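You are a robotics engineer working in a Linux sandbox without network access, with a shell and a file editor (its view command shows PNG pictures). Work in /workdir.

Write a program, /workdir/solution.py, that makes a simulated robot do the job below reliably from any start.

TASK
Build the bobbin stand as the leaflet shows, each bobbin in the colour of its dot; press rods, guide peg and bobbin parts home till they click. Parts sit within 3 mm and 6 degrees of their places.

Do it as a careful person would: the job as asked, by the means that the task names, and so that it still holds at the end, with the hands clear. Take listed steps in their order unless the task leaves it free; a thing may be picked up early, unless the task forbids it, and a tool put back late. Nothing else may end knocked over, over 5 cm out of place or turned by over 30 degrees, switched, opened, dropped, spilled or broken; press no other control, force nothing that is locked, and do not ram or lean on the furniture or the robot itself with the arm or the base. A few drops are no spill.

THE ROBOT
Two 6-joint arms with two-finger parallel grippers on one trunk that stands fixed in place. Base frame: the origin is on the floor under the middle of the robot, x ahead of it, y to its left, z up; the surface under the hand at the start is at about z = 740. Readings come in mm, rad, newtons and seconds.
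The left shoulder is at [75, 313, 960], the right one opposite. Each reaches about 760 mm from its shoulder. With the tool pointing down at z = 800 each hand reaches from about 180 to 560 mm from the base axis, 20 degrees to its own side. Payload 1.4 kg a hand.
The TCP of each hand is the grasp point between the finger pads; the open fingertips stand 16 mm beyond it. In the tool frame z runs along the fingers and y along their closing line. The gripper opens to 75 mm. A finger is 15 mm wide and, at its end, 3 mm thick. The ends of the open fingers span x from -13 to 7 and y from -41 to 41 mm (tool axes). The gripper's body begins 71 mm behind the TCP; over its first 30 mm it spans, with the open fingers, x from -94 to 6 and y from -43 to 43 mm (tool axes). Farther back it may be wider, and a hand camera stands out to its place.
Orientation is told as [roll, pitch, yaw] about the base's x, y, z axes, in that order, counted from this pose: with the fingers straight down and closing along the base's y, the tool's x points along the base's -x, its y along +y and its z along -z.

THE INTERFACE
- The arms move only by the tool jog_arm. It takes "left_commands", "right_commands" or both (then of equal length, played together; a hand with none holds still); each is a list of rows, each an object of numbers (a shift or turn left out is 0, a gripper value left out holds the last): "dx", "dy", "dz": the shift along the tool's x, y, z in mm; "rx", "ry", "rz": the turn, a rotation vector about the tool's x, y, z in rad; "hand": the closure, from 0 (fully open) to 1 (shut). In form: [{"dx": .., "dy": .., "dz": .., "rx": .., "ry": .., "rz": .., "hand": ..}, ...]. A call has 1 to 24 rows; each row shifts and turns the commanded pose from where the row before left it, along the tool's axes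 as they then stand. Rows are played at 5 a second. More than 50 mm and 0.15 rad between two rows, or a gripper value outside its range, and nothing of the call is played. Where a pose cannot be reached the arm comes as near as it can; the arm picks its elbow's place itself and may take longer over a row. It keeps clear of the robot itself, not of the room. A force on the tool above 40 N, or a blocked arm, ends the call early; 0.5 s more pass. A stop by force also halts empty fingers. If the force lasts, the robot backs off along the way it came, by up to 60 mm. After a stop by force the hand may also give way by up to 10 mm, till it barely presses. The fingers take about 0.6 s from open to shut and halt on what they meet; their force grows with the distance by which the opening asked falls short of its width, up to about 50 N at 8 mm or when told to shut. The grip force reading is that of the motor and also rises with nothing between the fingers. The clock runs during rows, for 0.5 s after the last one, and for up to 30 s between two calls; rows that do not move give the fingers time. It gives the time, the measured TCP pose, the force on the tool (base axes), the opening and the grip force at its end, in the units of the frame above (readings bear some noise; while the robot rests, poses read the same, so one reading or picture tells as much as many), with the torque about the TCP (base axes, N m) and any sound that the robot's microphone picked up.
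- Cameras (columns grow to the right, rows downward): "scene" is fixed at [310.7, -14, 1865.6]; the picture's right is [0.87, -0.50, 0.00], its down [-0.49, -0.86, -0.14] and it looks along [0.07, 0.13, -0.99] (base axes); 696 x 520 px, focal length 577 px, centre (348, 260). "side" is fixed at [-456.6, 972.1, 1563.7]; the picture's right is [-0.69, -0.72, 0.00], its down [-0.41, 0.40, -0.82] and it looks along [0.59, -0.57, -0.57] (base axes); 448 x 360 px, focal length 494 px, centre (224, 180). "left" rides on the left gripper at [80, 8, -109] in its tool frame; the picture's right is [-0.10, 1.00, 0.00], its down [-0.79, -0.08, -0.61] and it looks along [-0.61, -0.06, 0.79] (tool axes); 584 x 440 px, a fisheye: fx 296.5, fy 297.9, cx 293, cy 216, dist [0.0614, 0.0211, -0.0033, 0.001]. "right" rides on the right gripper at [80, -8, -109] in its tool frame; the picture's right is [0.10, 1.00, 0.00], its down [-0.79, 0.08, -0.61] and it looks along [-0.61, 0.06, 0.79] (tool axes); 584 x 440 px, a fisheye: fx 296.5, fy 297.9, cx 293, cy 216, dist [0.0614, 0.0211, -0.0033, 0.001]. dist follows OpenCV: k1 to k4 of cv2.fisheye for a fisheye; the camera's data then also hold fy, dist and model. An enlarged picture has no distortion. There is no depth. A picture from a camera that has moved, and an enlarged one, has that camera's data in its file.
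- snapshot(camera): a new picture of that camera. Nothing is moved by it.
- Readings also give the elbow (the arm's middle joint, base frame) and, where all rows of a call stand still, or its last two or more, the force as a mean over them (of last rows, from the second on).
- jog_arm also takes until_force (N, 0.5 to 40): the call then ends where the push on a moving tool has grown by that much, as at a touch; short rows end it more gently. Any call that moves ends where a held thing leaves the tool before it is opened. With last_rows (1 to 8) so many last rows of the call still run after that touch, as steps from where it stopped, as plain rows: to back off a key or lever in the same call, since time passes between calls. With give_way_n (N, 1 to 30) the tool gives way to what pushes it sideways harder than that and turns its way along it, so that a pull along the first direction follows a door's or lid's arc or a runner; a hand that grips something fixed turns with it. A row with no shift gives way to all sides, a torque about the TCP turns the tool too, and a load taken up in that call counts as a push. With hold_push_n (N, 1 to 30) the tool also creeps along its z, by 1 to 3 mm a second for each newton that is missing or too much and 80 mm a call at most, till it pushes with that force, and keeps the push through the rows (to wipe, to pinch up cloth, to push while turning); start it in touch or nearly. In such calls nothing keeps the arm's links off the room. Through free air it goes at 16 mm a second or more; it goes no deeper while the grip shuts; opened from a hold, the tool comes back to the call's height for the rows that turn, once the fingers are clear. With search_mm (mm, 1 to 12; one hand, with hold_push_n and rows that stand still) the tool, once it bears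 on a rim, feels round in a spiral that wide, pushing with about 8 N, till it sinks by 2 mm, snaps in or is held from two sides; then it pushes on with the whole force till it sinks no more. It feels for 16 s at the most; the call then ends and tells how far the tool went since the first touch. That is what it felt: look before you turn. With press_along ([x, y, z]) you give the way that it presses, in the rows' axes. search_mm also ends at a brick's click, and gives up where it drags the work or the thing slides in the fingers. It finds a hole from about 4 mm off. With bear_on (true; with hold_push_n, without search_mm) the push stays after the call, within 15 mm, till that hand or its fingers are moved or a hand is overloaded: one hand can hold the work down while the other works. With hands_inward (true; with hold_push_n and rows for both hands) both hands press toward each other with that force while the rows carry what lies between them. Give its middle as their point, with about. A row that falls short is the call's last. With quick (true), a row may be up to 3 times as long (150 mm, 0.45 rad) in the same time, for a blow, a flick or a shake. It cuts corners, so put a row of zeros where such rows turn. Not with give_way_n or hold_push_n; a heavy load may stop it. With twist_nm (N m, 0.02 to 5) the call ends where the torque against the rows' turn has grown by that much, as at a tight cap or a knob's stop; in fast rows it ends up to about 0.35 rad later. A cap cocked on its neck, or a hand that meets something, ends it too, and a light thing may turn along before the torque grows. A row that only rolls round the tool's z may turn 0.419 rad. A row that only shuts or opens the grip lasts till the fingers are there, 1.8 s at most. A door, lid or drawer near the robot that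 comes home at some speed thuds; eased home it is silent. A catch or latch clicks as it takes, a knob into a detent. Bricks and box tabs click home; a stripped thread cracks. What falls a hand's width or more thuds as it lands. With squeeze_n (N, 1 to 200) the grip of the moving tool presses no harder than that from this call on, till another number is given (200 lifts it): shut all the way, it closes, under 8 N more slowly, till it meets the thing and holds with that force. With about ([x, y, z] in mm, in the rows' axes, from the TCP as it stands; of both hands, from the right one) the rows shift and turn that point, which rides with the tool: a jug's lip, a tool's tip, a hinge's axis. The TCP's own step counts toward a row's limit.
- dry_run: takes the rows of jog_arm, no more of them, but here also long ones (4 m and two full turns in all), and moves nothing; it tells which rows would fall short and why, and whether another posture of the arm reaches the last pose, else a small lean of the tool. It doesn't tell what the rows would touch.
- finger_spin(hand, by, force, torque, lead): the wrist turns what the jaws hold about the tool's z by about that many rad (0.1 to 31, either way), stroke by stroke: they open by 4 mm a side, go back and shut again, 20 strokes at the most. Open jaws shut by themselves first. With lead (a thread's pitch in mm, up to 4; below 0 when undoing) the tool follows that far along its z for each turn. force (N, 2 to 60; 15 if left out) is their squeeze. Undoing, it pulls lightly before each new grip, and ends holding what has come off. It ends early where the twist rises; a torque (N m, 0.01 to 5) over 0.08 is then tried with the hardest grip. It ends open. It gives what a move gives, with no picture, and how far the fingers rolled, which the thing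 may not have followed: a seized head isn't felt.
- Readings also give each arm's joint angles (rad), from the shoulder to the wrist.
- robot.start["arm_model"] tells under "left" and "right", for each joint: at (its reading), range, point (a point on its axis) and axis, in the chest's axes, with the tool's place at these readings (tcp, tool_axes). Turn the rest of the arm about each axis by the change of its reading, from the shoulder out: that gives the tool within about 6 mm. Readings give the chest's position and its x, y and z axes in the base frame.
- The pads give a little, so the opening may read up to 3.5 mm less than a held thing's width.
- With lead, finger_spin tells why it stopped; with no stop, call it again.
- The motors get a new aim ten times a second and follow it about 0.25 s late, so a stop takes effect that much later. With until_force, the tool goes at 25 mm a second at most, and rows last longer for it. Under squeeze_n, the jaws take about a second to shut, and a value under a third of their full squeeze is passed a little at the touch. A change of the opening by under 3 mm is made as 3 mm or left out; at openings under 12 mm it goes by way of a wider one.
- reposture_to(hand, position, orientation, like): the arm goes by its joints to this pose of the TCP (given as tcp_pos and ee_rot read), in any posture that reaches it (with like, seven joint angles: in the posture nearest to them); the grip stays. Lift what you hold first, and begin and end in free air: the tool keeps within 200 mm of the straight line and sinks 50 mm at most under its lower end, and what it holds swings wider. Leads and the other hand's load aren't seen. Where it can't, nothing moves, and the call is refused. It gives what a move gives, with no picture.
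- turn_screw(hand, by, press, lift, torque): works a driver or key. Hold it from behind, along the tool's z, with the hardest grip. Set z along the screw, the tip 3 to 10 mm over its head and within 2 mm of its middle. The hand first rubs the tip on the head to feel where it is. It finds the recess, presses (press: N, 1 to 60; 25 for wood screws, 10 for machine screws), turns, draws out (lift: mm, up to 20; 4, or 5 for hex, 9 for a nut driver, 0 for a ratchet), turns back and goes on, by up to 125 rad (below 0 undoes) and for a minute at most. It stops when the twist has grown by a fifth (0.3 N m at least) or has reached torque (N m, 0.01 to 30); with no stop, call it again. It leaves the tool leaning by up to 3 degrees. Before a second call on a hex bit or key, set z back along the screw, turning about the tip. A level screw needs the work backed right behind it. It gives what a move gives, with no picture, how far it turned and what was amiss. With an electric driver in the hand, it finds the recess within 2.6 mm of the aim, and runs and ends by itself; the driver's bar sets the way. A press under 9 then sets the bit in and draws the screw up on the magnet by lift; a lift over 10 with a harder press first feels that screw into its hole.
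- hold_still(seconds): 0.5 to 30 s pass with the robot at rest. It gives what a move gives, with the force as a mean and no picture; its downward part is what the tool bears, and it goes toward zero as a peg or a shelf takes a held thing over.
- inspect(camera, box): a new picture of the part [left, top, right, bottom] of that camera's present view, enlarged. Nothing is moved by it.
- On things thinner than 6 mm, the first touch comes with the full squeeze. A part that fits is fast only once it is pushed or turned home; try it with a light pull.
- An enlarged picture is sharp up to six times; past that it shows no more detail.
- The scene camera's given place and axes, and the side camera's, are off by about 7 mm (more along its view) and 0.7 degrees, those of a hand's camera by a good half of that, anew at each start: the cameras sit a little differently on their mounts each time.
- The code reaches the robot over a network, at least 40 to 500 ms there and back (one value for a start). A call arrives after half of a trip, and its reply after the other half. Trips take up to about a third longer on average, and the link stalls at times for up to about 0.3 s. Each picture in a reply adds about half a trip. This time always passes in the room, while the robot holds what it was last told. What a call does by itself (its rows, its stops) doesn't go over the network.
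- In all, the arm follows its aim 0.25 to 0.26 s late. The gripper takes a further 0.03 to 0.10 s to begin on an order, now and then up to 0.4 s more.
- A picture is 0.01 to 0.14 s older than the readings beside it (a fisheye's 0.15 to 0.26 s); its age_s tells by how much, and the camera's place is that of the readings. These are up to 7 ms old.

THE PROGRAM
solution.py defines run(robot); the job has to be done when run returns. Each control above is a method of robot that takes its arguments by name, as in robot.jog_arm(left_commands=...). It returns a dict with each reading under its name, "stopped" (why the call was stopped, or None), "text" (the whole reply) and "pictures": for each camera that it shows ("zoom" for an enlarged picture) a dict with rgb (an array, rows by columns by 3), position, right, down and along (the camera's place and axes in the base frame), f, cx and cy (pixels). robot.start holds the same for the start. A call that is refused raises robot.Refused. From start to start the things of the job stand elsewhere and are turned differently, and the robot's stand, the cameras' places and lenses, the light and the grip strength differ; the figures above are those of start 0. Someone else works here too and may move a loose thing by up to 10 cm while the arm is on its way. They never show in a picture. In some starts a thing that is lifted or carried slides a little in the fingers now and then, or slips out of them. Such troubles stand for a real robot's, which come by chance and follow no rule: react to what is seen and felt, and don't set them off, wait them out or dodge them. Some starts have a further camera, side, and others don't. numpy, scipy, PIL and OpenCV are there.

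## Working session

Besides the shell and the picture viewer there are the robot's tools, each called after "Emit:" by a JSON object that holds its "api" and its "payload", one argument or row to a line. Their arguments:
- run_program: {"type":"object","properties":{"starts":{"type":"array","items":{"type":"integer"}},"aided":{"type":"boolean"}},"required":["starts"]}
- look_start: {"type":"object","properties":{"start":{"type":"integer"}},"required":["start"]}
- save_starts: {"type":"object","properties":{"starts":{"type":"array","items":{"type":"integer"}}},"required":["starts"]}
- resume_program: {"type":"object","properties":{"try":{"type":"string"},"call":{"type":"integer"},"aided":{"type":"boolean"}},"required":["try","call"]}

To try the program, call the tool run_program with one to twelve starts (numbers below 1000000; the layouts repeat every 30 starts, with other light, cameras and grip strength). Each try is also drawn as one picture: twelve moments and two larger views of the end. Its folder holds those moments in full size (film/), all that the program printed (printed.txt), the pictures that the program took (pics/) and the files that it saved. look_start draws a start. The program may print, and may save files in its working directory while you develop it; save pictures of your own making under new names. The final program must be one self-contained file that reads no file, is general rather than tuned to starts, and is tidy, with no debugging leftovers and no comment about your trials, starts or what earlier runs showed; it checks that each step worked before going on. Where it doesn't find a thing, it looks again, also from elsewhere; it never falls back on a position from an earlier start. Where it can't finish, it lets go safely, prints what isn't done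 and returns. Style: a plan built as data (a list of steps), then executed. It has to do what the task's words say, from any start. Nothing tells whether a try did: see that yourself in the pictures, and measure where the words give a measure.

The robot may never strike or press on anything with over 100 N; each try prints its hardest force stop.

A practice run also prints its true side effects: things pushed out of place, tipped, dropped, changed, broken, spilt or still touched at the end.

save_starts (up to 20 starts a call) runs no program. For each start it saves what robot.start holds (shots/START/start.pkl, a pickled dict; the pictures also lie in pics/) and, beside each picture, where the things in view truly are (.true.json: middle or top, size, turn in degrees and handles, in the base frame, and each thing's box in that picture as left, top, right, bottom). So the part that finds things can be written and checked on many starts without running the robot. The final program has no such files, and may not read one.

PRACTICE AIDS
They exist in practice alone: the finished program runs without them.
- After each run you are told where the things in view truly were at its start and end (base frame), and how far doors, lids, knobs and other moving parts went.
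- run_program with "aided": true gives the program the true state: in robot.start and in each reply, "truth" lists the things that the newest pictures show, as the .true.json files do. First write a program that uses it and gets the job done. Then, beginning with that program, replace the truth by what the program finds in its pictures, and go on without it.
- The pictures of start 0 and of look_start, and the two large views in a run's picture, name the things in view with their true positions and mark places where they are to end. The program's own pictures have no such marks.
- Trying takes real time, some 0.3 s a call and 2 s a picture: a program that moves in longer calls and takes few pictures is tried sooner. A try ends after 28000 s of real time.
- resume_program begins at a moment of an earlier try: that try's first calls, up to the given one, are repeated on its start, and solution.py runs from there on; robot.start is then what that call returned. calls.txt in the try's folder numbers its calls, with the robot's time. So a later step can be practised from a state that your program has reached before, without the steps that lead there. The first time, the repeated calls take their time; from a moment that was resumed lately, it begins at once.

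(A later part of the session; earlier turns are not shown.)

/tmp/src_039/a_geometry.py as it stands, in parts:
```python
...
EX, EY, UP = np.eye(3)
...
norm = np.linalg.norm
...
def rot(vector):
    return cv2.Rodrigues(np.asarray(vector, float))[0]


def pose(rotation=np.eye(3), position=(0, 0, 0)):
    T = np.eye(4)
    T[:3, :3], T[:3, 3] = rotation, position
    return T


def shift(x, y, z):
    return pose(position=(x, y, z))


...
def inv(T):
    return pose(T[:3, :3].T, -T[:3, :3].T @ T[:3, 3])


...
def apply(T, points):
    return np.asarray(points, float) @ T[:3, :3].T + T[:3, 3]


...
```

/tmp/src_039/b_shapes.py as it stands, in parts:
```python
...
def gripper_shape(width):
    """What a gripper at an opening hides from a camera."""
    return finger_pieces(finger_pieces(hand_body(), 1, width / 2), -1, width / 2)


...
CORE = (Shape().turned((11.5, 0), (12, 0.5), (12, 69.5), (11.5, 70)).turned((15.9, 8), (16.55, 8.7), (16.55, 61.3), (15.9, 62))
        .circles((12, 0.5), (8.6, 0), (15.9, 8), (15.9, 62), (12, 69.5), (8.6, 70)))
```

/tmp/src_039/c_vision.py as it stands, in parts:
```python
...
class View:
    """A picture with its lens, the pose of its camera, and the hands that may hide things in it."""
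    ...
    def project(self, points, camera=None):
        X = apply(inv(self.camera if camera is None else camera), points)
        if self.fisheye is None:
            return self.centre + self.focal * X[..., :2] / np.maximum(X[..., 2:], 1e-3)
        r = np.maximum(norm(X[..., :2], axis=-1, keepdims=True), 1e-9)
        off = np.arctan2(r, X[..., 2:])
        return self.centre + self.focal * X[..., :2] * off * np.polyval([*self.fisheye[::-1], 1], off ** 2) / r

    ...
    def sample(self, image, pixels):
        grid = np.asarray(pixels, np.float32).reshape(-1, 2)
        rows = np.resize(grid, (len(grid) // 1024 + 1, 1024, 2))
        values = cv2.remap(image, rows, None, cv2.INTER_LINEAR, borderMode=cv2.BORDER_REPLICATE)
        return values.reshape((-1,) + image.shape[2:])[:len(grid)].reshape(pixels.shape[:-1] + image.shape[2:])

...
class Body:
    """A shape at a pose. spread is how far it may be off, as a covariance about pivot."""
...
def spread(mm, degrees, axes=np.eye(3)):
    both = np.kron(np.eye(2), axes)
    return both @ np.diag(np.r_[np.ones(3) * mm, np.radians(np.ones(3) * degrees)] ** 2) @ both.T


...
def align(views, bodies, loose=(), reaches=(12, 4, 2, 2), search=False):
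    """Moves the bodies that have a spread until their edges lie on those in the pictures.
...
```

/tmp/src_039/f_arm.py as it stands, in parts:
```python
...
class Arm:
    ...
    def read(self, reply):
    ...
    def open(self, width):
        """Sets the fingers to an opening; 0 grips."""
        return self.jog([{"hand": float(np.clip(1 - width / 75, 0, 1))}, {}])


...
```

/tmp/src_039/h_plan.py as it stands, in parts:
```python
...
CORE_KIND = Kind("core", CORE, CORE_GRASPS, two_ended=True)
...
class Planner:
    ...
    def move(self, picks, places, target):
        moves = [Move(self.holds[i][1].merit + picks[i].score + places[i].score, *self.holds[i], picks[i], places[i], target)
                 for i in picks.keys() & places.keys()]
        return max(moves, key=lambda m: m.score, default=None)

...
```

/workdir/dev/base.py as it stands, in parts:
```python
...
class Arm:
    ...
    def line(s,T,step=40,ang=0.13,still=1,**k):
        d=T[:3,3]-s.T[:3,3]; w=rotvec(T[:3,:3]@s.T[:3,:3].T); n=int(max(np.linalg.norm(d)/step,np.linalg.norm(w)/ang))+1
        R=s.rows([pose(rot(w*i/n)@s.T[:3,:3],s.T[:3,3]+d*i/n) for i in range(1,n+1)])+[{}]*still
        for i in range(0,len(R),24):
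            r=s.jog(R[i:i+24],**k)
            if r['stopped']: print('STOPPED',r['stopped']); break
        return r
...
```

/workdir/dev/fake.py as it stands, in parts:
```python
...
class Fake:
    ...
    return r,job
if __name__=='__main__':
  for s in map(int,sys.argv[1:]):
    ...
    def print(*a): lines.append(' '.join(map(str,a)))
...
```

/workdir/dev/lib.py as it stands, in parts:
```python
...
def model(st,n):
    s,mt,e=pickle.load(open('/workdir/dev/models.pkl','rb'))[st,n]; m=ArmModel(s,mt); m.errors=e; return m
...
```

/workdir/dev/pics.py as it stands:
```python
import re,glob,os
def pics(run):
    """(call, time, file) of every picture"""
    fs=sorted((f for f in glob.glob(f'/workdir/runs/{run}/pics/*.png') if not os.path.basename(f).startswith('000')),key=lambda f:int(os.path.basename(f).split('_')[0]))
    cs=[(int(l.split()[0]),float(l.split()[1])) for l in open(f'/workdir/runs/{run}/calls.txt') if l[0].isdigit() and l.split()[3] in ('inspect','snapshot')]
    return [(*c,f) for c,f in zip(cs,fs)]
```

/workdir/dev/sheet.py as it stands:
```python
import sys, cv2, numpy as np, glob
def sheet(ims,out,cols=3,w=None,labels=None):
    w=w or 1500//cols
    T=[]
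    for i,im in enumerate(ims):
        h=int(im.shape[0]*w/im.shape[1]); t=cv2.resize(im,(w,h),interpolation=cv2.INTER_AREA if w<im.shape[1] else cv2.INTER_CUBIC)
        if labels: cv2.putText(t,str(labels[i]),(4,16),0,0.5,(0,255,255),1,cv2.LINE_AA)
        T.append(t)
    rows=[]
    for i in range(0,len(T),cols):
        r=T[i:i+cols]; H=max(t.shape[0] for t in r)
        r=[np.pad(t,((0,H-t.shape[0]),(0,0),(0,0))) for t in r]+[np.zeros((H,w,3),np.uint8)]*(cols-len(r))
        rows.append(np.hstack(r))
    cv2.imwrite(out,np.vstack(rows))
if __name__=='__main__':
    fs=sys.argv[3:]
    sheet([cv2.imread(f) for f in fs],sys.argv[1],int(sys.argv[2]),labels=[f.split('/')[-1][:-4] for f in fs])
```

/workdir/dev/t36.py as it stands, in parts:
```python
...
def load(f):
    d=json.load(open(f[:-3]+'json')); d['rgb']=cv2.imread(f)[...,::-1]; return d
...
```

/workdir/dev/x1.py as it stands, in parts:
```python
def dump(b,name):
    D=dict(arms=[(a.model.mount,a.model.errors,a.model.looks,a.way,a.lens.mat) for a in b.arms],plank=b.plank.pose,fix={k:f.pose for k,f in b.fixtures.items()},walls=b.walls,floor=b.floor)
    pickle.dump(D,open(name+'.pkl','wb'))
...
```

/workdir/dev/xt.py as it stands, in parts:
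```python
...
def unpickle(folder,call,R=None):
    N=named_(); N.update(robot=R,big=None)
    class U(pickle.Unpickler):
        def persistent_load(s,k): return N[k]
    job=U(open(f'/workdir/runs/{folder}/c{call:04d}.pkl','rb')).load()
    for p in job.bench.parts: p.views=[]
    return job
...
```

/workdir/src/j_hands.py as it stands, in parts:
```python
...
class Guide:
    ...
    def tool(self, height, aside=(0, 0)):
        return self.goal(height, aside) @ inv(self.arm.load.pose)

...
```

View /tmp/s.png

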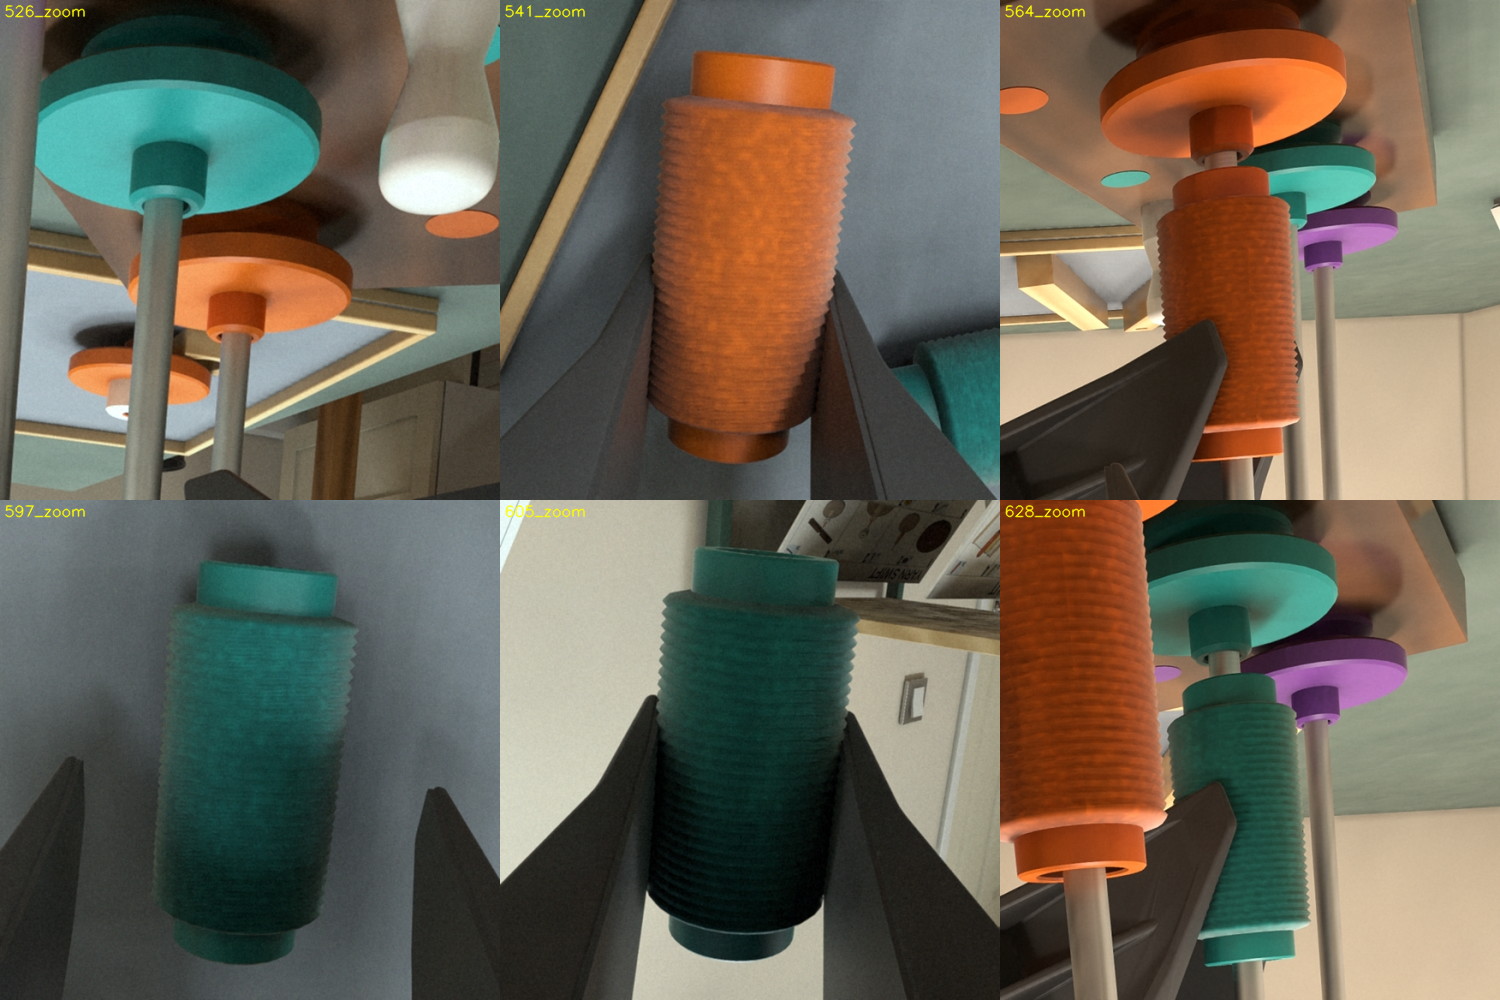

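```bash
cd /workdir/runs/039_start8/pics && python - <<'E'
import cv2,numpy as np
def c(f,x0,y0,w=270,h=130,k=2.8):
    im=cv2.imread(f+'_zoom.png')[y0:y0+h,x0:x0+w]; im=(255*(im/255.)**.6).astype(np.uint8)
    return cv2.resize(im,None,fx=k,fy=k,interpolation=cv2.INTER_CUBIC)
A=np.hstack([c('541',170,50),c('605',170,50)]); B=np.hstack([c('541',150,420),c('605',150,420)])
cv2.imwrite('/tmp/s.png',np.vstack([A,B]))
E
```

```text
(no output)
```

View /tmp/s.png

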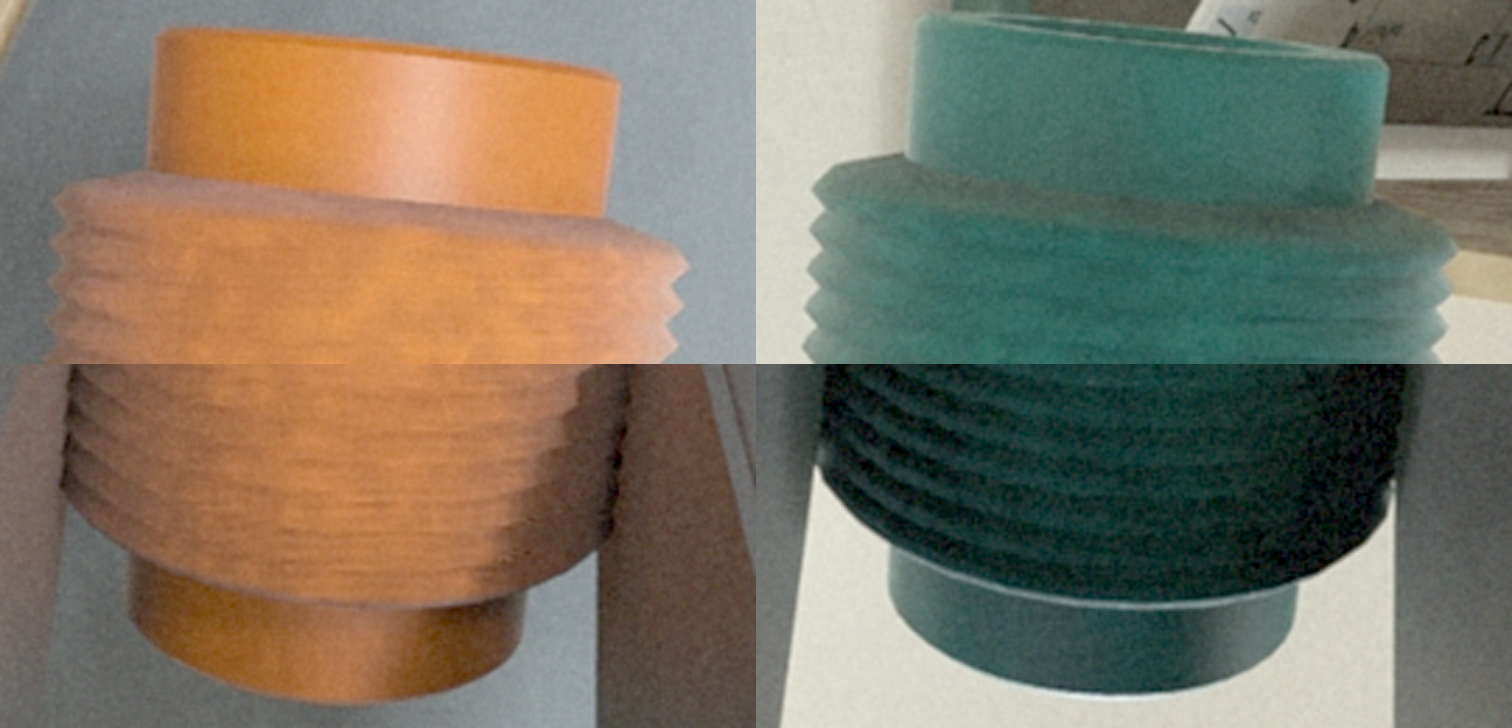

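```bash
cd /workdir && cat src/c_vision.py | sed -n 1,171p; cat dev/lib.py | head -30
```

```text
# -------------------------------------------------------------------- vision

class View:
    """A picture with its lens, the pose of its camera, and the hands that may hide things in it."""

    def __init__(self, picture, camera=None, hands=(), mat=None):
        self.rgb = picture["rgb"].astype(np.float32)
        self.light = (self.rgb / 255) ** 2.2
        self.size = np.array(self.rgb.shape[1::-1])
        told = pose(orthogonal(np.array([picture[k] for k in ("right", "down", "along")]).T), picture["position"])
        self.camera = told if camera is None else camera
        self.fisheye = picture.get("dist")
        self.focal = np.array([picture["f"], picture.get("fy", picture["f"])])
        self.centre = np.array([picture["cx"], picture["cy"]]) - (0.5 if self.fisheye is None else 0.7)
        self.riders, self.mat = [(hand.shape, inv(self.camera) @ hand.pose) for hand in hands], mat

    @property
    def hands(self):
        return [Body(shape, self.camera @ at) for shape, at in self.riders]

    def project(self, points, camera=None):
        X = apply(inv(self.camera if camera is None else camera), points)
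        if self.fisheye is None:
            return self.centre + self.focal * X[..., :2] / np.maximum(X[..., 2:], 1e-3)
        r = np.maximum(norm(X[..., :2], axis=-1, keepdims=True), 1e-9)
        off = np.arctan2(r, X[..., 2:])
        return self.centre + self.focal * X[..., :2] * off * np.polyval([*self.fisheye[::-1], 1], off ** 2) / r

    def shows(self, pixels, border=3):
        return ((pixels > border) & (pixels < self.size - 1 - border)).all(-1)

    def sample(self, image, pixels):
        grid = np.asarray(pixels, np.float32).reshape(-1, 2)
        rows = np.resize(grid, (len(grid) // 1024 + 1, 1024, 2))
        values = cv2.remap(image, rows, None, cv2.INTER_LINEAR, borderMode=cv2.BORDER_REPLICATE)
        return values.reshape((-1,) + image.shape[2:])[:len(grid)].reshape(pixels.shape[:-1] + image.shape[2:])

    def contrast(self, pixels, normals, reach):
        """The strength of edges along each normal, in half pixels from -reach to reach."""
        along = np.arange(-reach - 0.75, reach + 1, 0.5)
        line = pixels[:, None] + along[:, None] * normals[:, None]
        tangents = (normals[:, ::-1] * [1, -1])[:, None]
        light = sum(self.sample(self.light, line + k * tangents) for k in (-2, -1, 0, 1, 2)) / 5
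        level = cv2.blur(light.max(-1), (12, 1))[:, 1:-2]
        return norm(light[:, 3:] - light[:, :-3], axis=-1) * 77 / (level + 0.01) ** 0.545


class Body:
    """A shape at a pose. spread is how far it may be off, as a covariance about pivot."""

    def __init__(self, shape, at, spread=None, pivot=(0, 0, 0)):
        self.shape, self.pose, self.spread, self.pivot = shape, at, spread, np.asarray(pivot, float)
        self.match = self.seen = 0.0

    def hides(self, eye, points, grow):
        back = inv(self.pose)
        return self.shape.hides(apply(back, eye), apply(back, points), grow)


def spread(mm, degrees, axes=np.eye(3)):
    both = np.kron(np.eye(2), axes)
    return both @ np.diag(np.r_[np.ones(3) * mm, np.radians(np.ones(3) * degrees)] ** 2) @ both.T


FIXED = spread(0, 0)


def visible_edges(view, body, others):
    """The body's edge points in sight: places, pixels, normals, and normal pixels per mm."""
    eye = view.camera[:3, 3]
    local_eye = apply(inv(body.pose), eye)
    step = np.clip(7 * norm(local_eye) / view.focal[0], 1.2, 6)
    points, tangents = body.shape.edges(local_eye, step)
    keep = ~body.shape.hides(local_eye, points, -0.15)
    points, tangents = apply(body.pose, points[keep]), tangents[keep] @ body.pose[:3, :3].T
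    keep = view.shows(view.project(points)) & (norm(np.cross(tangents, unit(points - eye)), axis=1) > 0.15)
    for other in (*view.hands, *others):
        if other is not body and keep.any():
            keep[keep] = ~other.hides(eye, points[keep], 0.3)
    points, tangents = points[keep], tangents[keep]
    pixels = view.project(points)
    slopes = np.stack([view.project(points + 0.01 * e) - pixels for e in np.eye(3)], -1) / 0.01
    normals = unit(np.einsum("nij,nj->ni", slopes, tangents))[:, ::-1] * [1, -1]
    return points, pixels, normals, np.einsum("ni,nij->nj", normals, slopes)


def edge_peaks(strength):
    """Sub-pixel places of the peaks in each row of strength, and their weights (0 elsewhere)."""
    a, b, c = strength[:, :-2], strength[:, 1:-1], strength[:, 2:]
    places = (np.arange(b.shape[1]) - (b.shape[1] - 1) / 2) / 2
    places = places + 0.25 * np.clip((a - c) / np.minimum(a - 2 * b + c, -1e-6), -1, 1)
    nearby = cv2.dilate(b, np.ones((1, 17)))
    return places, ((b >= a) & (b > c)) * b ** 2 / (b ** 2 + 7.0 ** 2) * np.sqrt(b / (nearby + 1e-6))


def best_guess(slopes, weights, mean, covariance, rng):
    """A random search, narrowing step by step, for the shift that lays most points on edges."""
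    prior, middle, rows = np.linalg.inv(covariance), (weights.shape[1] - 1) / 2, np.arange(len(slopes))
    centres, scatter = mean[None], covariance
    for _ in range(7):
        width = np.clip(0.5 * np.sqrt(np.median(np.einsum("ni,ij,nj->n", slopes, scatter, slopes))), 1, 12)
        kernel = np.exp(-0.5 * (np.arange(-int(2 * width), int(2 * width) + 1) / width) ** 2)
        padded = np.pad(weights, ((0, 0), (len(kernel) // 2,) * 2))
        score = np.max([k * padded[:, i:i + weights.shape[1]] for i, k in enumerate(kernel)], 0)
        tries = rng.multivariate_normal(0 * mean, scatter, 1200) + centres[rng.integers(len(centres), size=1200)]
        index = np.clip(np.rint(2 * tries @ slopes.T + middle).astype(int), 0, weights.shape[1] - 1)
        merit = score[rows, index].sum(1) - 0.7 * np.einsum("ni,ij,nj->n", tries - mean, prior, tries - mean)
        centres = tries[np.argsort(-merit)[:40]]
        scatter = 0.15 * np.cov(centres.T) + 0.15 * scatter
    return centres[0]


def align(views, bodies, loose=(), reaches=(12, 4, 2, 2), search=False):
    """Moves the bodies that have a spread until their edges lie on those in the pictures.

    Bodies without a spread only hide things, and FIXED ones serve as landmarks. loose lists
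    (views, spread) of cameras that may move too. Sets each body's match (the share of its edges
    that were found) and its covariance.
    """
    shown = sorted((b for b in bodies if b.spread is not None), key=lambda b: b.spread is FIXED)
    free = [b for b in shown if b.spread is not FIXED]
    spreads = [b.spread for b in free] + [s for _, s in loose]
    n = 6 * len(spreads)
    covariance, total = np.zeros((n, n)), np.zeros(n)
    for i, s in enumerate(spreads):
        covariance[6 * i:6 * i + 6, 6 * i:6 * i + 6] = s
    prior = np.linalg.inv(covariance)
    for stage, reach in enumerate(reaches):
        pivots = [apply(b.pose, b.pivot) for b in free] + [group[0].camera[:3, 3] for group, _ in loose]
        slopes, strength, owner = [], [], []
        for view, (i, body) in itertools.product(views, enumerate(shown)):
            points, pixels, normals, gain = visible_edges(view, body, bodies)
            if len(points):
                block = np.zeros((len(points), n))
                movers = [(i, 1)] * (i < len(free)) + [(len(free) + k, -1) for k, (group, _) in enumerate(loose) if view in group]
                for k, sign in movers:
                    block[:, 6 * k:6 * k + 6] = sign * np.c_[gain, np.cross(points - pivots[k], gain)]
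                slopes.append(block)
                strength.append(view.contrast(pixels, normals, reach))
                owner += [i] * len(points)
        if len(owner) < 12:
            for body in shown:
                body.match = body.seen = 0.0
            return
        slopes, owner = np.vstack(slopes), np.array(owner)
        places, weights = edge_peaks(np.vstack(strength))
        x, rows, widths = np.zeros(n), np.arange(len(owner)), np.geomspace(reach / 1.5, max(reach / 8, 0.4), 6)
        if search and stage == 0:
            thin = slice(None, None, len(owner) // 400 + 1)
            x = best_guess(slopes[thin], weights[thin], -total, covariance, np.random.default_rng(0))
            widths = (2, 1.5, 1)
        for width in widths:
            like = weights / (1 + ((places - (slopes @ x)[:, None]) / width) ** 2) ** 2
            pick = like.argmax(1)
            w = 0.3 * like[rows, pick] / width ** 2
            information = slopes.T @ (slopes * w[:, None]) + prior
            x = np.linalg.solve(information, slopes.T @ (w * places[rows, pick]) - prior @ total)
        total += x
        moves = [shift(*p) @ twist(v) @ shift(*-p) for p, v in zip(pivots, x.reshape(-1, 6))]
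        for body, move in zip(free, moves):
            body.pose = move @ body.pose
        for (group, _), move in zip(loose, moves[len(free):]):
            for view in group:
                view.camera = move @ view.camera
    hit = (np.abs(places[rows, pick] - slopes @ x) < 1.0) & (weights[rows, pick] > 0.3)
    for i, body in enumerate(shown):
        body.seen = (owner == i).sum()
        body.match = hit[owner == i].sum() / max(body.seen, 1)
        body.covariance = np.linalg.inv(information)[6 * i:6 * i + 6, 6 * i:6 * i + 6]
import glob, pickle, time, sys, json
for f in sorted(glob.glob('/workdir/src/[a-y]*_*.py')): exec(compile(open(f).read(),f,'exec'))
np.set_printoptions(precision=2, suppress=True, linewidth=170)
sys.path.insert(0,'/workdir/dev')
from sheet import sheet
def readT(r,n): return pose(Rotation.from_euler('xyz',r[n+'_ee_rot']).as_matrix()@FINGERS_DOWN,r[n+'_tcp_pos'])
def nominal(s):
    R=np.c_[[-0.0975*s,0.995,0],[-0.7866,-0.0771*s,-0.6127],[-0.6097,-0.0597*s,0.7904]]; return pose(orthogonal(R),[80,7.8*s,-109.3])
def draw(v,bodies,k=1,col=None,box=None):
    im=cv2.resize(np.clip(v.rgb[...,::-1],0,255).astype(np.uint8),None,fx=k,fy=k,interpolation=cv2.INTER_CUBIC)
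    for i,b in enumerate(bodies):
        if not (b.shape.rings or b.shape.lines or b.shape.flanks): continue
        P,u,n,g=visible_edges(v,b,bodies)
        for p in u: cv2.circle(im,tuple(int(x*16) for x in (p+.5)*k-.5),10,col or [(0,255,0),(255,255,0),(0,255,255),(0,0,255)][i%4],-1,cv2.LINE_AA,4)
    return im
def deg(v): return np.r_[v[:3],np.degrees(v[3:])]
def model(st,n):
    s,mt,e=pickle.load(open('/workdir/dev/models.pkl','rb'))[st,n]; m=ArmModel(s,mt); m.errors=e; return m
def toolOf(m,r,n): return m.tool(joints(m.side,readT(r,n)))
def fit_params(make,p,sig,groups,reaches=(6,4,3,2,2,2)):
    """groups: list of (pose, spread, [(view,arg,occluders)]) ; make(p,arg)->Shape. returns p, poses"""
    p=np.array(p,float); p0=p.copy(); sig=np.ones(len(p))*sig; Ts=[g[0].copy() for g in groups]; n=len(p)+6*len(groups); tot=np.zeros(n)
    W=np.zeros((n,n)); W[:len(p),:len(p)]=np.diag(1/sig**2)
    for i,g in enumerate(groups): W[len(p)+6*i:len(p)+6*i+6,len(p)+6*i:len(p)+6*i+6]=np.linalg.inv(g[1])
    for reach in reaches:
        JJ=[];SS=[]
        for i,g in enumerate(groups):
            T=Ts[i]
            for v,arg,occ in g[2]:
                eye=apply(inv(T),v.camera[:3,3]); step=np.clip(5*norm(eye)/v.focal[0],.5,6); S=make(p,arg); P,D=S.edges(eye,step)
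```

```bash
cd /workdir && cat > dev/t50.py <<'E'
exec(open('dev/lib.py').read()); exec(open('dev/trace.py').read()); exec(open('dev/xt.py').read())
from pics import pics
import os
def trace(*a): pass
D=[]
for d in sorted(glob.glob('runs/039_start*')):
    run=d[5:]; flips={}
    for l in open(d+'/trace.txt'):
        w=l.split()
        if w[:1]==['FACT'] and len(w)>5 and w[3]=='flip': flips[w[1]]=int(w[4])
    Z=[p for p in pics(run) if 'zoom' in p[2]]; last={}
    for f in sorted(glob.glob(d+'/c[0-9]*.pkl')):
        n=int(f[-8:-4]); job=unpickle(run,n)
        if job.errand and job.errand.part.kind is CORE_KIND and job.errand.move.target.force: last[job.errand.part.colour]=n,job
    for col,(n,job) in last.items():
        if col not in flips: continue
        mv=job.errand.move; arm=mv.arm; L=arm.load.pose
        if ((mv.place.tool@L)[2,2]>0)==bool(flips[col]): L=L@shift(0,0,70)@pose(rot(EX*np.pi))
        i=max(k for k,p in enumerate(Z) if p[0]<=n)
        for p in Z[i:i+2]:
            pic=json.load(open(p[2][:-4]+'.json')); pic['rgb']=cv2.imread(p[2])[...,::-1]
            v=View(pic,arm.model.mount,[Body(gripper_shape(round(arm.width)),np.eye(4))]); b=Body(CORE,L,spread(1,1.5),(0,0,35))
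            align([v],[b],reaches=(12,6,3,2),search=True)
            D.append(dict(run=run,col=col,file=p[2],mount=arm.model.mount,pose=b.pose,match=b.match,width=arm.width,flip=flips[col]))
pickle.dump(D,open('/tmp/cores.pkl','wb')); print(len(D),np.round([d['match'] for d in D],2))
E
python dev/t50.py; cat > dev/t51.py <<'E'
exec(open('dev/lib.py').read())
D=pickle.load(open('/tmp/cores.pkl','rb'))
def view(d):
    pic=json.load(open(d['file'][:-4]+'.json')); pic['rgb']=cv2.imread(d['file'])[...,::-1]
    return View(pic,d['mount'],[Body(gripper_shape(round(d['width'])),np.eye(4))])
def rect(v,T,side,zs,rs):
    eye=apply(inv(T),v.camera[:3,3]); a=np.arctan2(eye[1],eye[0])+side*np.arccos(16.3/norm(eye[:2]))
    P=np.stack(np.broadcast_arrays(rs[:,None]*np.cos(a),rs[:,None]*np.sin(a),zs[None]),-1)
    return v.sample(v.rgb,v.project(apply(T,P))),eye
if __name__=='__main__':
    rows=[]; zs=np.arange(-2,72,.05); rs=np.arange(18,11,-.05)
    for d in D:
        v=view(d); eye=apply(inv(d['pose']),v.camera[:3,3]); d['eye']=eye
    print([(i,int(d['eye'][2]),int(norm(d['eye'][:2]))) for i,d in enumerate(D)])
    sel=[i for i,d in enumerate(D) if 0<d['eye'][2]<70][1::4][:8]
    for i in sel:
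        im,eye=rect(view(D[i]),D[i]['pose'],1,zs,rs); im=np.ascontiguousarray((255*(im[...,::-1]/im.max())**.7).astype(np.uint8))
        for z in (0,8,35,62,70): cv2.line(im,(int((z+2)/.05),0),(int((z+2)/.05),14),(255,255,255),1)
        cv2.putText(im,f'{i} {eye[2]:.0f}',(3,25),0,.6,(0,255,255),1); rows.append(im)
    cv2.imwrite('/tmp/s.png',np.vstack(rows))
E
python dev/t51.py
```

```text
68 [0.73 0.72 0.72 0.88 0.68 0.75 0.73 0.68 0.69 0.64 0.71 0.77 0.71 0.69 0.66 0.7  0.72 0.71 0.55 0.63 0.62 0.62 0.56 0.59 0.79 0.73 0.59 0.69 0.73 0.85 0.55 0.62 0.71
 0.72 0.53 0.65 0.57 0.54 0.62 0.67 0.42 0.64 0.7  0.63 0.63 0.13 0.66 0.68 0.56 0.7  0.65 0.65 0.74 0.71 0.62 0.72 0.55 0.62 0.56 0.62 0.7  0.71 0.7  0.73 0.74 0.67
 0.86 0.77]
[(0, -3, 138), (1, 0, 139), (2, 35, 141), (3, 35, 141), (4, 14, 140), (5, 14, 139), (6, 69, 132), (7, 69, 131), (8, 54, 133), (9, 55, 133), (10, 33, 136), (11, 32, 136), (12, 70, 136), (13, 70, 136), (14, 22, 140), (15, 22, 140), (16, 18, 140), (17, 18, 139), (18, 69, 139), (19, 70, 139), (20, 69, 139), (21, 70, 138), (22, 21, 142), (23, 22, 143), (24, 20, 134), (25, 23, 134), (26, 167, 14), (27, 167, 15), (28, 34, 134), (29, 35, 134), (30, 34, 142), (31, 34, 142), (32, -102, 40), (33, -102, 39), (34, -106, 16), (35, -106, 16), (36, -110, 10), (37, -110, 11), (38, -113, 38), (39, -112, 38), (40, 193, 11), (41, 193, 11), (42, -7, 140), (43, -1, 142), (44, 52, 144), (45, 52, 144), (46, 74, 139), (47, 70, 141), (48, 51, 141), (49, 49, 141), (50, 72, 138), (51, 69, 139), (52, 166, 97), (53, 171, 91), (54, 75, 132), (55, 74, 133), (56, 49, 138), (57, 50, 138), (58, 65, 136), (59, 65, 136), (60, -4, 137), (61, -1, 138), (62, 115, 128), (63, 115, 128), (64, 17, 136), (65, 19, 136), (66, 35, 137), (67, 35, 137)]
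```

View /tmp/s.png

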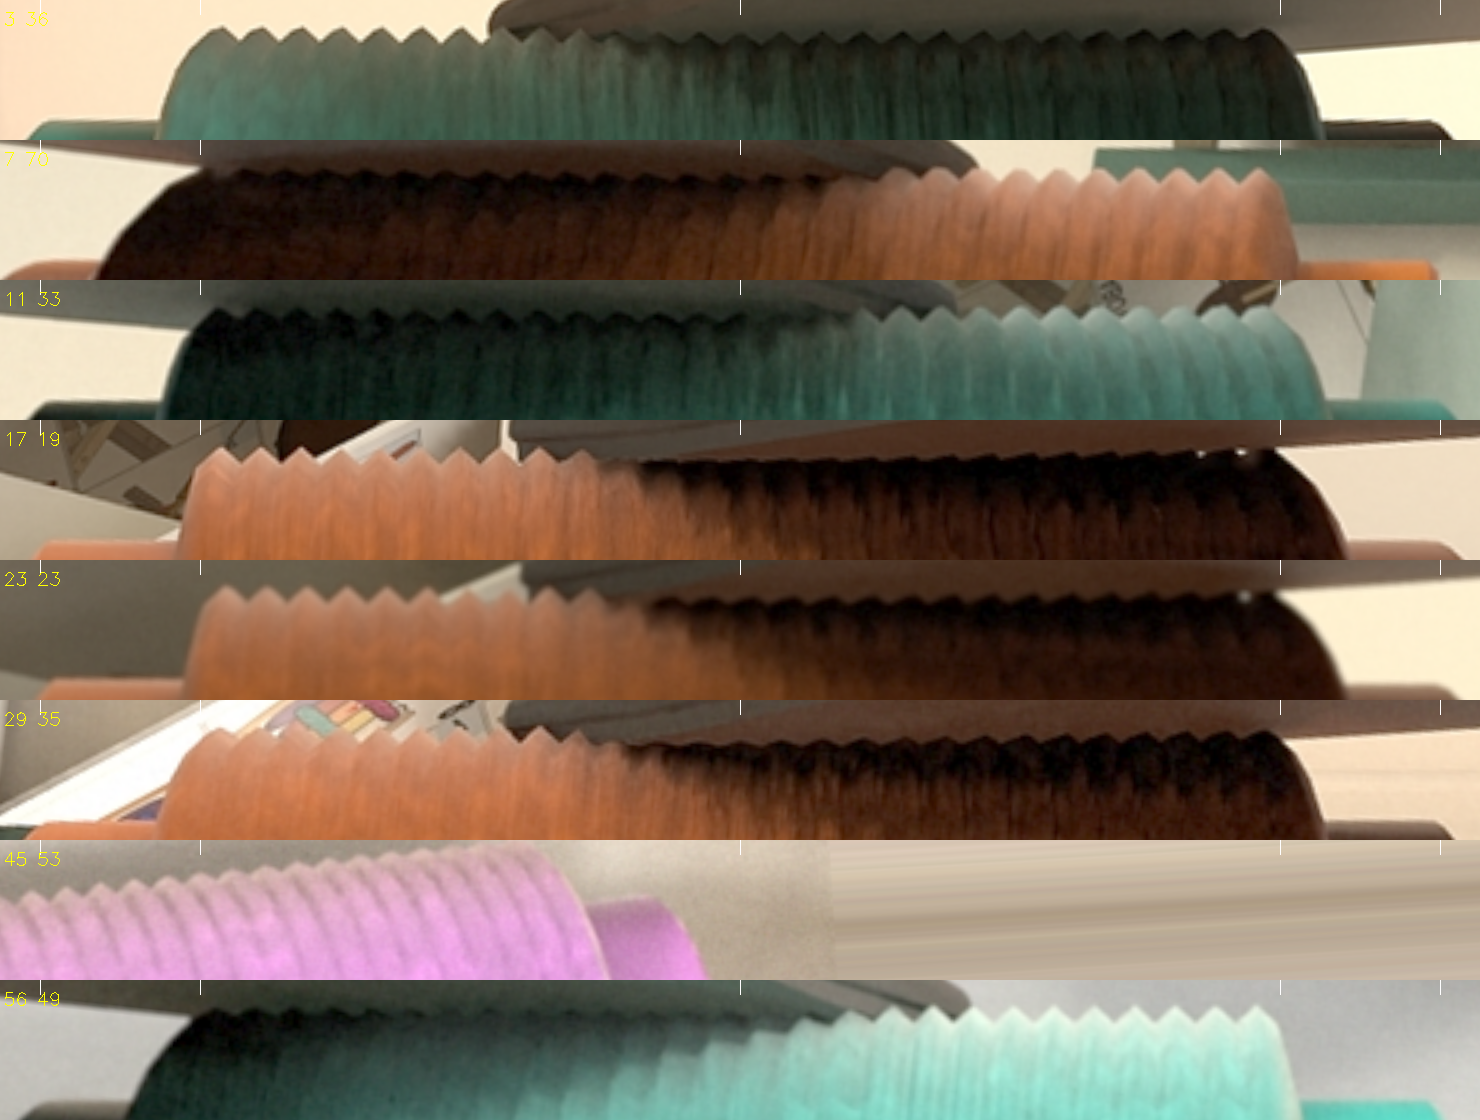

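```bash
cd /workdir && cat > dev/t52.py <<'E'
exec(open('dev/t51.py').read().split("if __name__")[0])
ZS=np.arange(9,61,.125); DA=1.0/2
def unwrap(d,half=55):
    v=view(d); T=d['pose']; eye=apply(inv(T),v.camera[:3,3]); a=np.arctan2(eye[1],eye[0])+np.radians(np.arange(-half,half,DA))
    r=16.5-0.7*np.abs((ZS%2)-1)
    P=np.stack(np.broadcast_arrays(r[None]*np.cos(a[:,None]),r[None]*np.sin(a[:,None]),ZS[None]),-1)
    return np.log(v.sample(v.rgb,v.project(apply(T,P))).max(-1)+3)
def band(L,s1=1,s2=20):
    h=cv2.GaussianBlur(L,(0,0),s1)-cv2.GaussianBlur(L,(0,0),s2)
    return h
if __name__=='__main__':
    ims=[]
    for i,d in enumerate(D):
        eye=apply(inv(d['pose']),d['mount'][:3,3])
        if i%2==0 and -10<eye[2]<80 and d['match']>.5:
            im=np.clip(128+band(unwrap(d))*900,0,255).astype(np.uint8); cv2.putText(im,f"{i} {d['run'][9:]}{d['col'][0]} f{d['flip']}",(3,20),0,.6,255,2); ims.append(np.pad(im,2))
    ims=ims[:12]; cv2.imwrite('/tmp/s.png',np.vstack([np.hstack(ims[k:k+3]) for k in range(0,12,3)]))
E
python dev/t52.py
```

```text
(no output)
```

View /tmp/s.png

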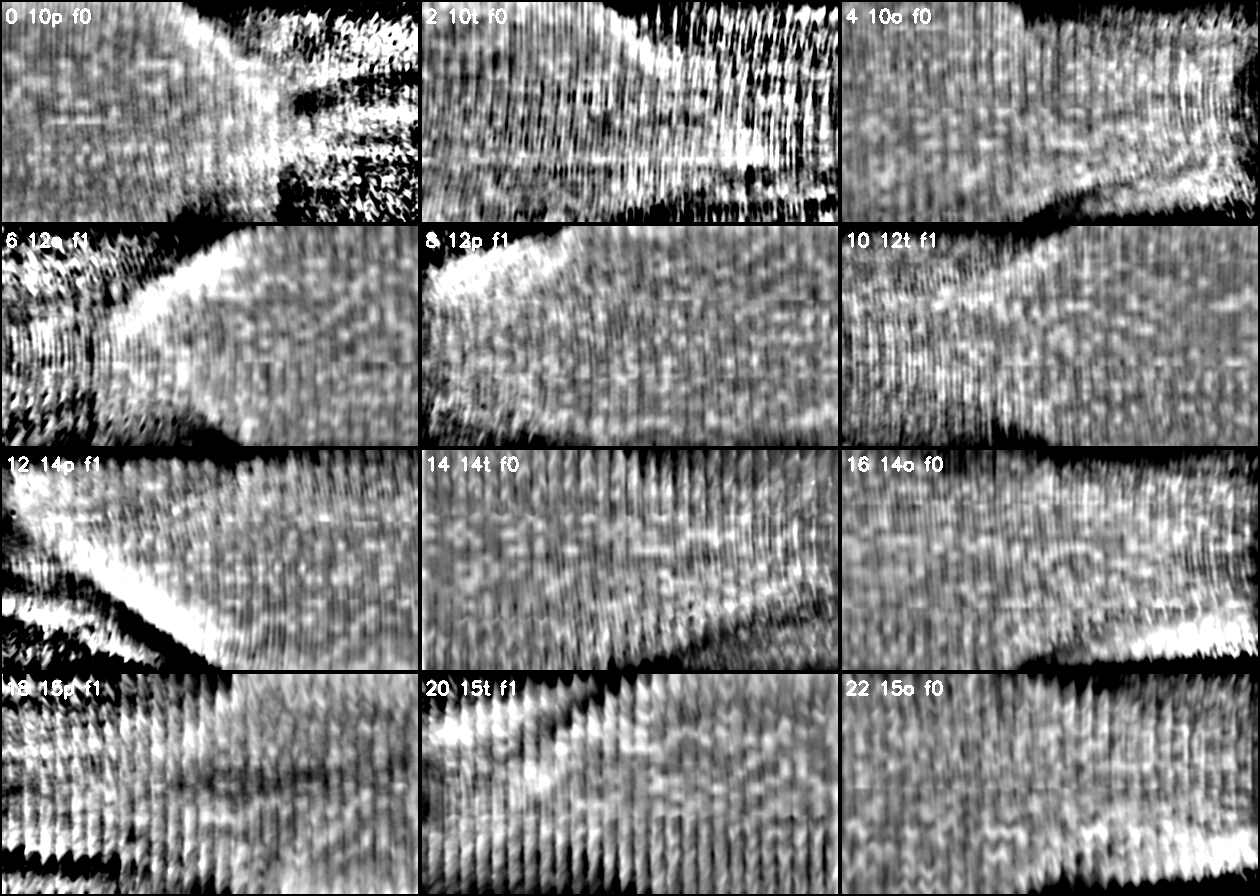

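```bash
cd /workdir && cat > dev/t53.py <<'E'
exec(open('dev/t51.py').read().split("if __name__")[0])
ZS=np.arange(9.125,61,.25); NA=360
def unwrap(d,half=60):
    v=view(d); T=d['pose']; eye=apply(inv(T),v.camera[:3,3]); k=np.arange(-half,half); a=np.arctan2(eye[1],eye[0])+np.radians(k)
    r=16.5-0.7*np.abs((ZS%2)-1)
    P=np.stack(np.broadcast_arrays(r[None]*np.cos(a[:,None]),r[None]*np.sin(a[:,None]),ZS[None]),-1)
    I=v.sample(cv2.GaussianBlur(v.rgb,(0,0),.8),v.project(apply(T,P))).sum(-1)
    L=np.log(I+10); h=cv2.GaussianBlur(L,(0,0),1.0)-cv2.GaussianBlur(L,(0,0),4)
    h-=cv2.GaussianBlur(h,(1,61),0,sigmaY=10)
    rms=np.sqrt(cv2.GaussianBlur(h*h,(0,0),8)); h=h/rms*np.minimum(1,(0.02/rms))
    out=np.zeros((NA,len(ZS)),np.float32); out[:len(k)]=h; m=np.zeros_like(out); m[:len(k)]=1
    return out,m
def corr(A,B):
    f=lambda x,y: np.fft.irfft2(np.fft.rfft2(x)*np.conj(np.fft.rfft2(y)),x.shape)
    c=f(A[0],B[0])/np.sqrt(np.maximum(f(A[0]**2,B[0]**2),1e-3)+50)
    return c
if __name__=='__main__':
    sel=[i for i,d in enumerate(D) if i%2==0 and -10<apply(inv(d['pose']),d['mount'][:3,3])[2]<80 and d['match']>.5]
    M={i:unwrap(D[i]) for i in sel}; zi=np.r_[-2:3]
    print('   ',' '.join(f"{D[j]['run'][9:]+D[j]['col'][0]:>5}" for j in sel[:22]))
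    for i in sel[:22]:
        row=[]
        for j in sel[:22]:
            a=corr(M[i],M[j]); b=corr(M[i],(M[j][0][::-1,::-1],0))
            row.append(f"{a[:,zi].max()/a.std():2.0f}/{b[:,zi].max()/b.std():<2.0f}")
        print(f"{D[i]['run'][9:]+D[i]['col'][0]:>3}",' '.join(row))
E
python dev/t53.py
```

```text
      10p   10t   10o   12o   12p   12t   14p   14t   14o   15p   15t   15o   16p   16o   17p   19o   19t   19p    3p    3t    6o    6t
10p 21/3   4/4  14/4   4/4   3/3   5/3  13/3  10/3   5/3   9/3   6/4  14/3   9/3  17/4   9/3  10/3  10/4  14/4   4/3   3/3   9/3  10/4 
10t  4/4  17/3   4/3   3/4   5/5  14/3   3/3   3/3  12/3   4/3   3/3   3/4   3/3   3/4   4/3   3/3   4/4   3/3  12/4   3/3   3/4   4/4 
10o 14/4   4/3  24/3  16/4  11/3   3/3  16/3  19/5   4/3  14/4  13/3   6/3  19/3  19/4  19/4  18/3   4/3  17/3   4/4  13/3  18/3  18/3 
12o  4/4   3/4  16/4  23/4  18/3   9/3  12/3  18/3  10/3  14/4  17/3   3/3  21/3  13/4  19/4  17/3   5/3  12/3   6/3  18/3  17/3  15/3 
12p  3/3   5/5  11/3  18/3  22/3  15/4   7/3  14/3  16/5  10/4  16/4   3/3  19/4   5/4  16/4  13/4   3/4   8/4  12/3  18/4  13/3  12/3 
12t  5/3  14/3   3/3   9/3  15/4  23/3   4/5   3/3  19/4   3/3   5/3   4/4   9/4   4/4   5/3   3/3   3/3   5/3  17/4  11/3   4/4   4/3 
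14p 13/3   3/3  16/3  12/3   7/3   4/5  18/3  13/3   4/3  14/3  11/5   8/3  13/3  17/4  15/3  13/3   3/4  17/3   3/3   9/4  12/3  15/4 
14t 10/3   3/3  19/5  18/3  14/3   3/3  13/3  25/4   5/3   7/5   6/4   3/4  20/4  16/3  19/4  20/4   4/4  15/3   3/4  15/4  17/4   9/3 
14o  5/3  12/3   4/3  10/3  16/5  19/4   4/3   5/3  24/4   3/3   7/3   4/4  11/4   5/4   7/4   7/3   4/3   4/3  17/4  12/5   4/3   4/3 
15p  9/3   4/3  14/4  14/4  10/4   3/3  14/3   7/5   3/3  20/4  14/3   4/4  16/4  14/4  17/4  14/4   3/4  14/3   4/4  12/4  15/4  18/4 
15t  6/4   3/3  13/3  17/3  16/4   5/3  11/5   6/4   7/3  14/3  24/5   3/5  18/3  12/3  18/3  16/3   3/4  11/3   4/3  16/3  16/3  16/4 
15o 14/3   3/4   6/3   3/3   3/3   4/4   8/3   3/4   4/4   4/4   3/5  24/3   3/3  11/3   4/4   3/3  12/4   8/3   4/3   4/3   4/4   3/5 
16p  9/3   3/3  19/3  21/3  19/4   9/4  13/3  20/4  11/4  16/4  18/3   3/3  25/3  16/3  21/4  19/3   4/4  14/3   4/5  19/4  18/3  18/4 
16o 17/4   3/4  19/4  13/4   5/4   4/4  17/4  16/3   5/4  14/4  12/3  11/3  16/3  24/4  16/3  16/3   7/3  18/4   3/4   9/4  15/3  16/4 
17p  9/3   4/3  19/4  19/4  16/4   5/3  15/3  19/4   7/4  17/4  18/3   4/4  21/4  16/3  26/4  18/4   4/3  16/3   4/3  17/4  19/3  17/3 
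19o 10/3   3/3  18/3  17/3  13/4   3/3  13/3  20/4   7/3  14/4  16/3   3/3  19/3  16/3  18/4  24/4   4/4  14/3   4/4  15/3  17/4  17/3 
19t 10/4   4/4   4/3   5/3   3/4   3/3   3/4   4/4   4/3   3/4   3/4  12/4   4/4   7/3   4/3   4/4  21/3   4/4   3/4   3/3   4/3   4/4 
19p 14/4   3/3  17/3  12/3   8/4   5/3  17/3  15/3   4/3  14/3  11/3   8/3  14/3  18/4  16/3  14/3   4/4  22/3   3/3   9/3  14/3  16/3 
 3p  4/3  12/4   4/4   6/3  12/3  17/4   3/3   3/4  17/4   4/4   4/3   4/3   4/5   3/4   4/3   4/4   3/4   3/3  23/4   9/4   4/3   3/3 
 3t  3/3   3/3  13/3  18/3  18/4  11/3   9/4  15/4  12/5  12/4  16/3   4/3  19/4   9/4  17/4  15/3   3/3   9/3   9/4  24/4  14/3  13/3 
 6o  9/3   3/4  18/3  17/3  13/3   4/4  12/3  17/4   4/3  15/4  16/3   4/4  18/3  15/3  19/3  17/4   4/3  14/3   4/3  14/3  19/5  16/3 
 6t 10/4   4/4  18/3  15/3  12/3   4/3  15/4   9/3   4/3  18/4  16/4   3/5  18/4  16/4  17/3  17/3   4/4  16/3   3/3  13/3  16/3  22/3 
```

```bash
cd /workdir
cat > dev/t54.py <<'E'
exec(open('dev/t53.py').read().split("if __name__=='__main__':\n    sel")[0])
sel=[i for i,d in enumerate(D) if -10<apply(inv(d['pose']),d['mount'][:3,3])[2]<80 and d['match']>.5]
M={i:unwrap(D[i]) for i in sel}
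ref=next(i for i in sel if D[i]['run'].endswith('16') and D[i]['col']=='purple')
S,W=M[ref][0].copy(),M[ref][1].copy(); done={ref:(0,0)}
def best(A,B):
    c=corr(A,B); z=np.r_[-3:4]; k=np.unravel_index(c[:,z].argmax(),(360,7)); return c[:,z].max()/c.std(),k[0],z[k[1]],c[:,z].max(1)/c.std()
while len(done)<len(sel):
    T=S/(W+.5); r={i:best((T,0),M[i]) for i in sel if i not in done}; i=max(r,key=lambda i:r[i][0]); sc,a,z,prof=r[i]
    if sc<7: break
    done[i]=a,z; S+=np.roll(M[i][0],(a,z),(0,1)); W+=np.roll(M[i][1],(a,z),(0,1))
print(len(done),len(sel),sorted(int(a) for a,z in done.values()),[int(z) for a,z in done.values()])
T=S/(W+.5); pickle.dump((T,W,done),open('/tmp/avg.pkl','wb'))
for nm,B in (('self',T),('mirror',T[::-1]),('zflip',T[:,::-1]),('turned',T[::-1,::-1])):
    c=corr((T,0),(B,0)); p=c[:,np.r_[-3:4]].max(1)/c.std(); print(nm,[(int(k),round(float(p[k]))) for k in np.argsort(-p) if p[k]>=p[np.r_[k-4:k+5]%360].max()][:6])
cv2.imwrite('/tmp/s.png',cv2.resize(np.clip(128+T.T*90,0,255).astype(np.uint8),None,fx=3.45,fy=3,interpolation=cv2.INTER_CUBIC))
E
python dev/t54.py
```

```text
51 51 [0, 0, 0, 0, 0, 0, 22, 22, 31, 31, 80, 80, 89, 89, 103, 103, 120, 120, 212, 229, 230, 270, 270, 277, 277, 301, 301, 302, 302, 303, 303, 322, 322, 324, 324, 331, 332, 343, 343, 343, 343, 344, 344, 345, 345, 345, 345, 355, 355, 358, 358] [0, 0, 0, -2, 0, 0, 0, 0, 3, -1, 0, 0, 0, 3, 0, 0, -2, 0, 0, 0, 0, 0, -2, 0, 0, 2, 3, 2, 0, 0, -3, -3, 2, 0, 0, -2, 3, 0, -2, 2, 0, 0, 0, 0, 0, 0, 0, 2, -2, -2, 2]
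self [(0, 28), (80, 2), (280, 2), (334, 2), (26, 2), (138, 2)]
mirror [(66, 4), (245, 3), (6, 3), (194, 3), (288, 3), (137, 3)]
zflip [(180, 3), (120, 3), (240, 3), (259, 3), (101, 3), (348, 2)]
turned [(37, 3), (194, 3), (12, 2), (145, 2), (314, 2), (275, 2)]
```

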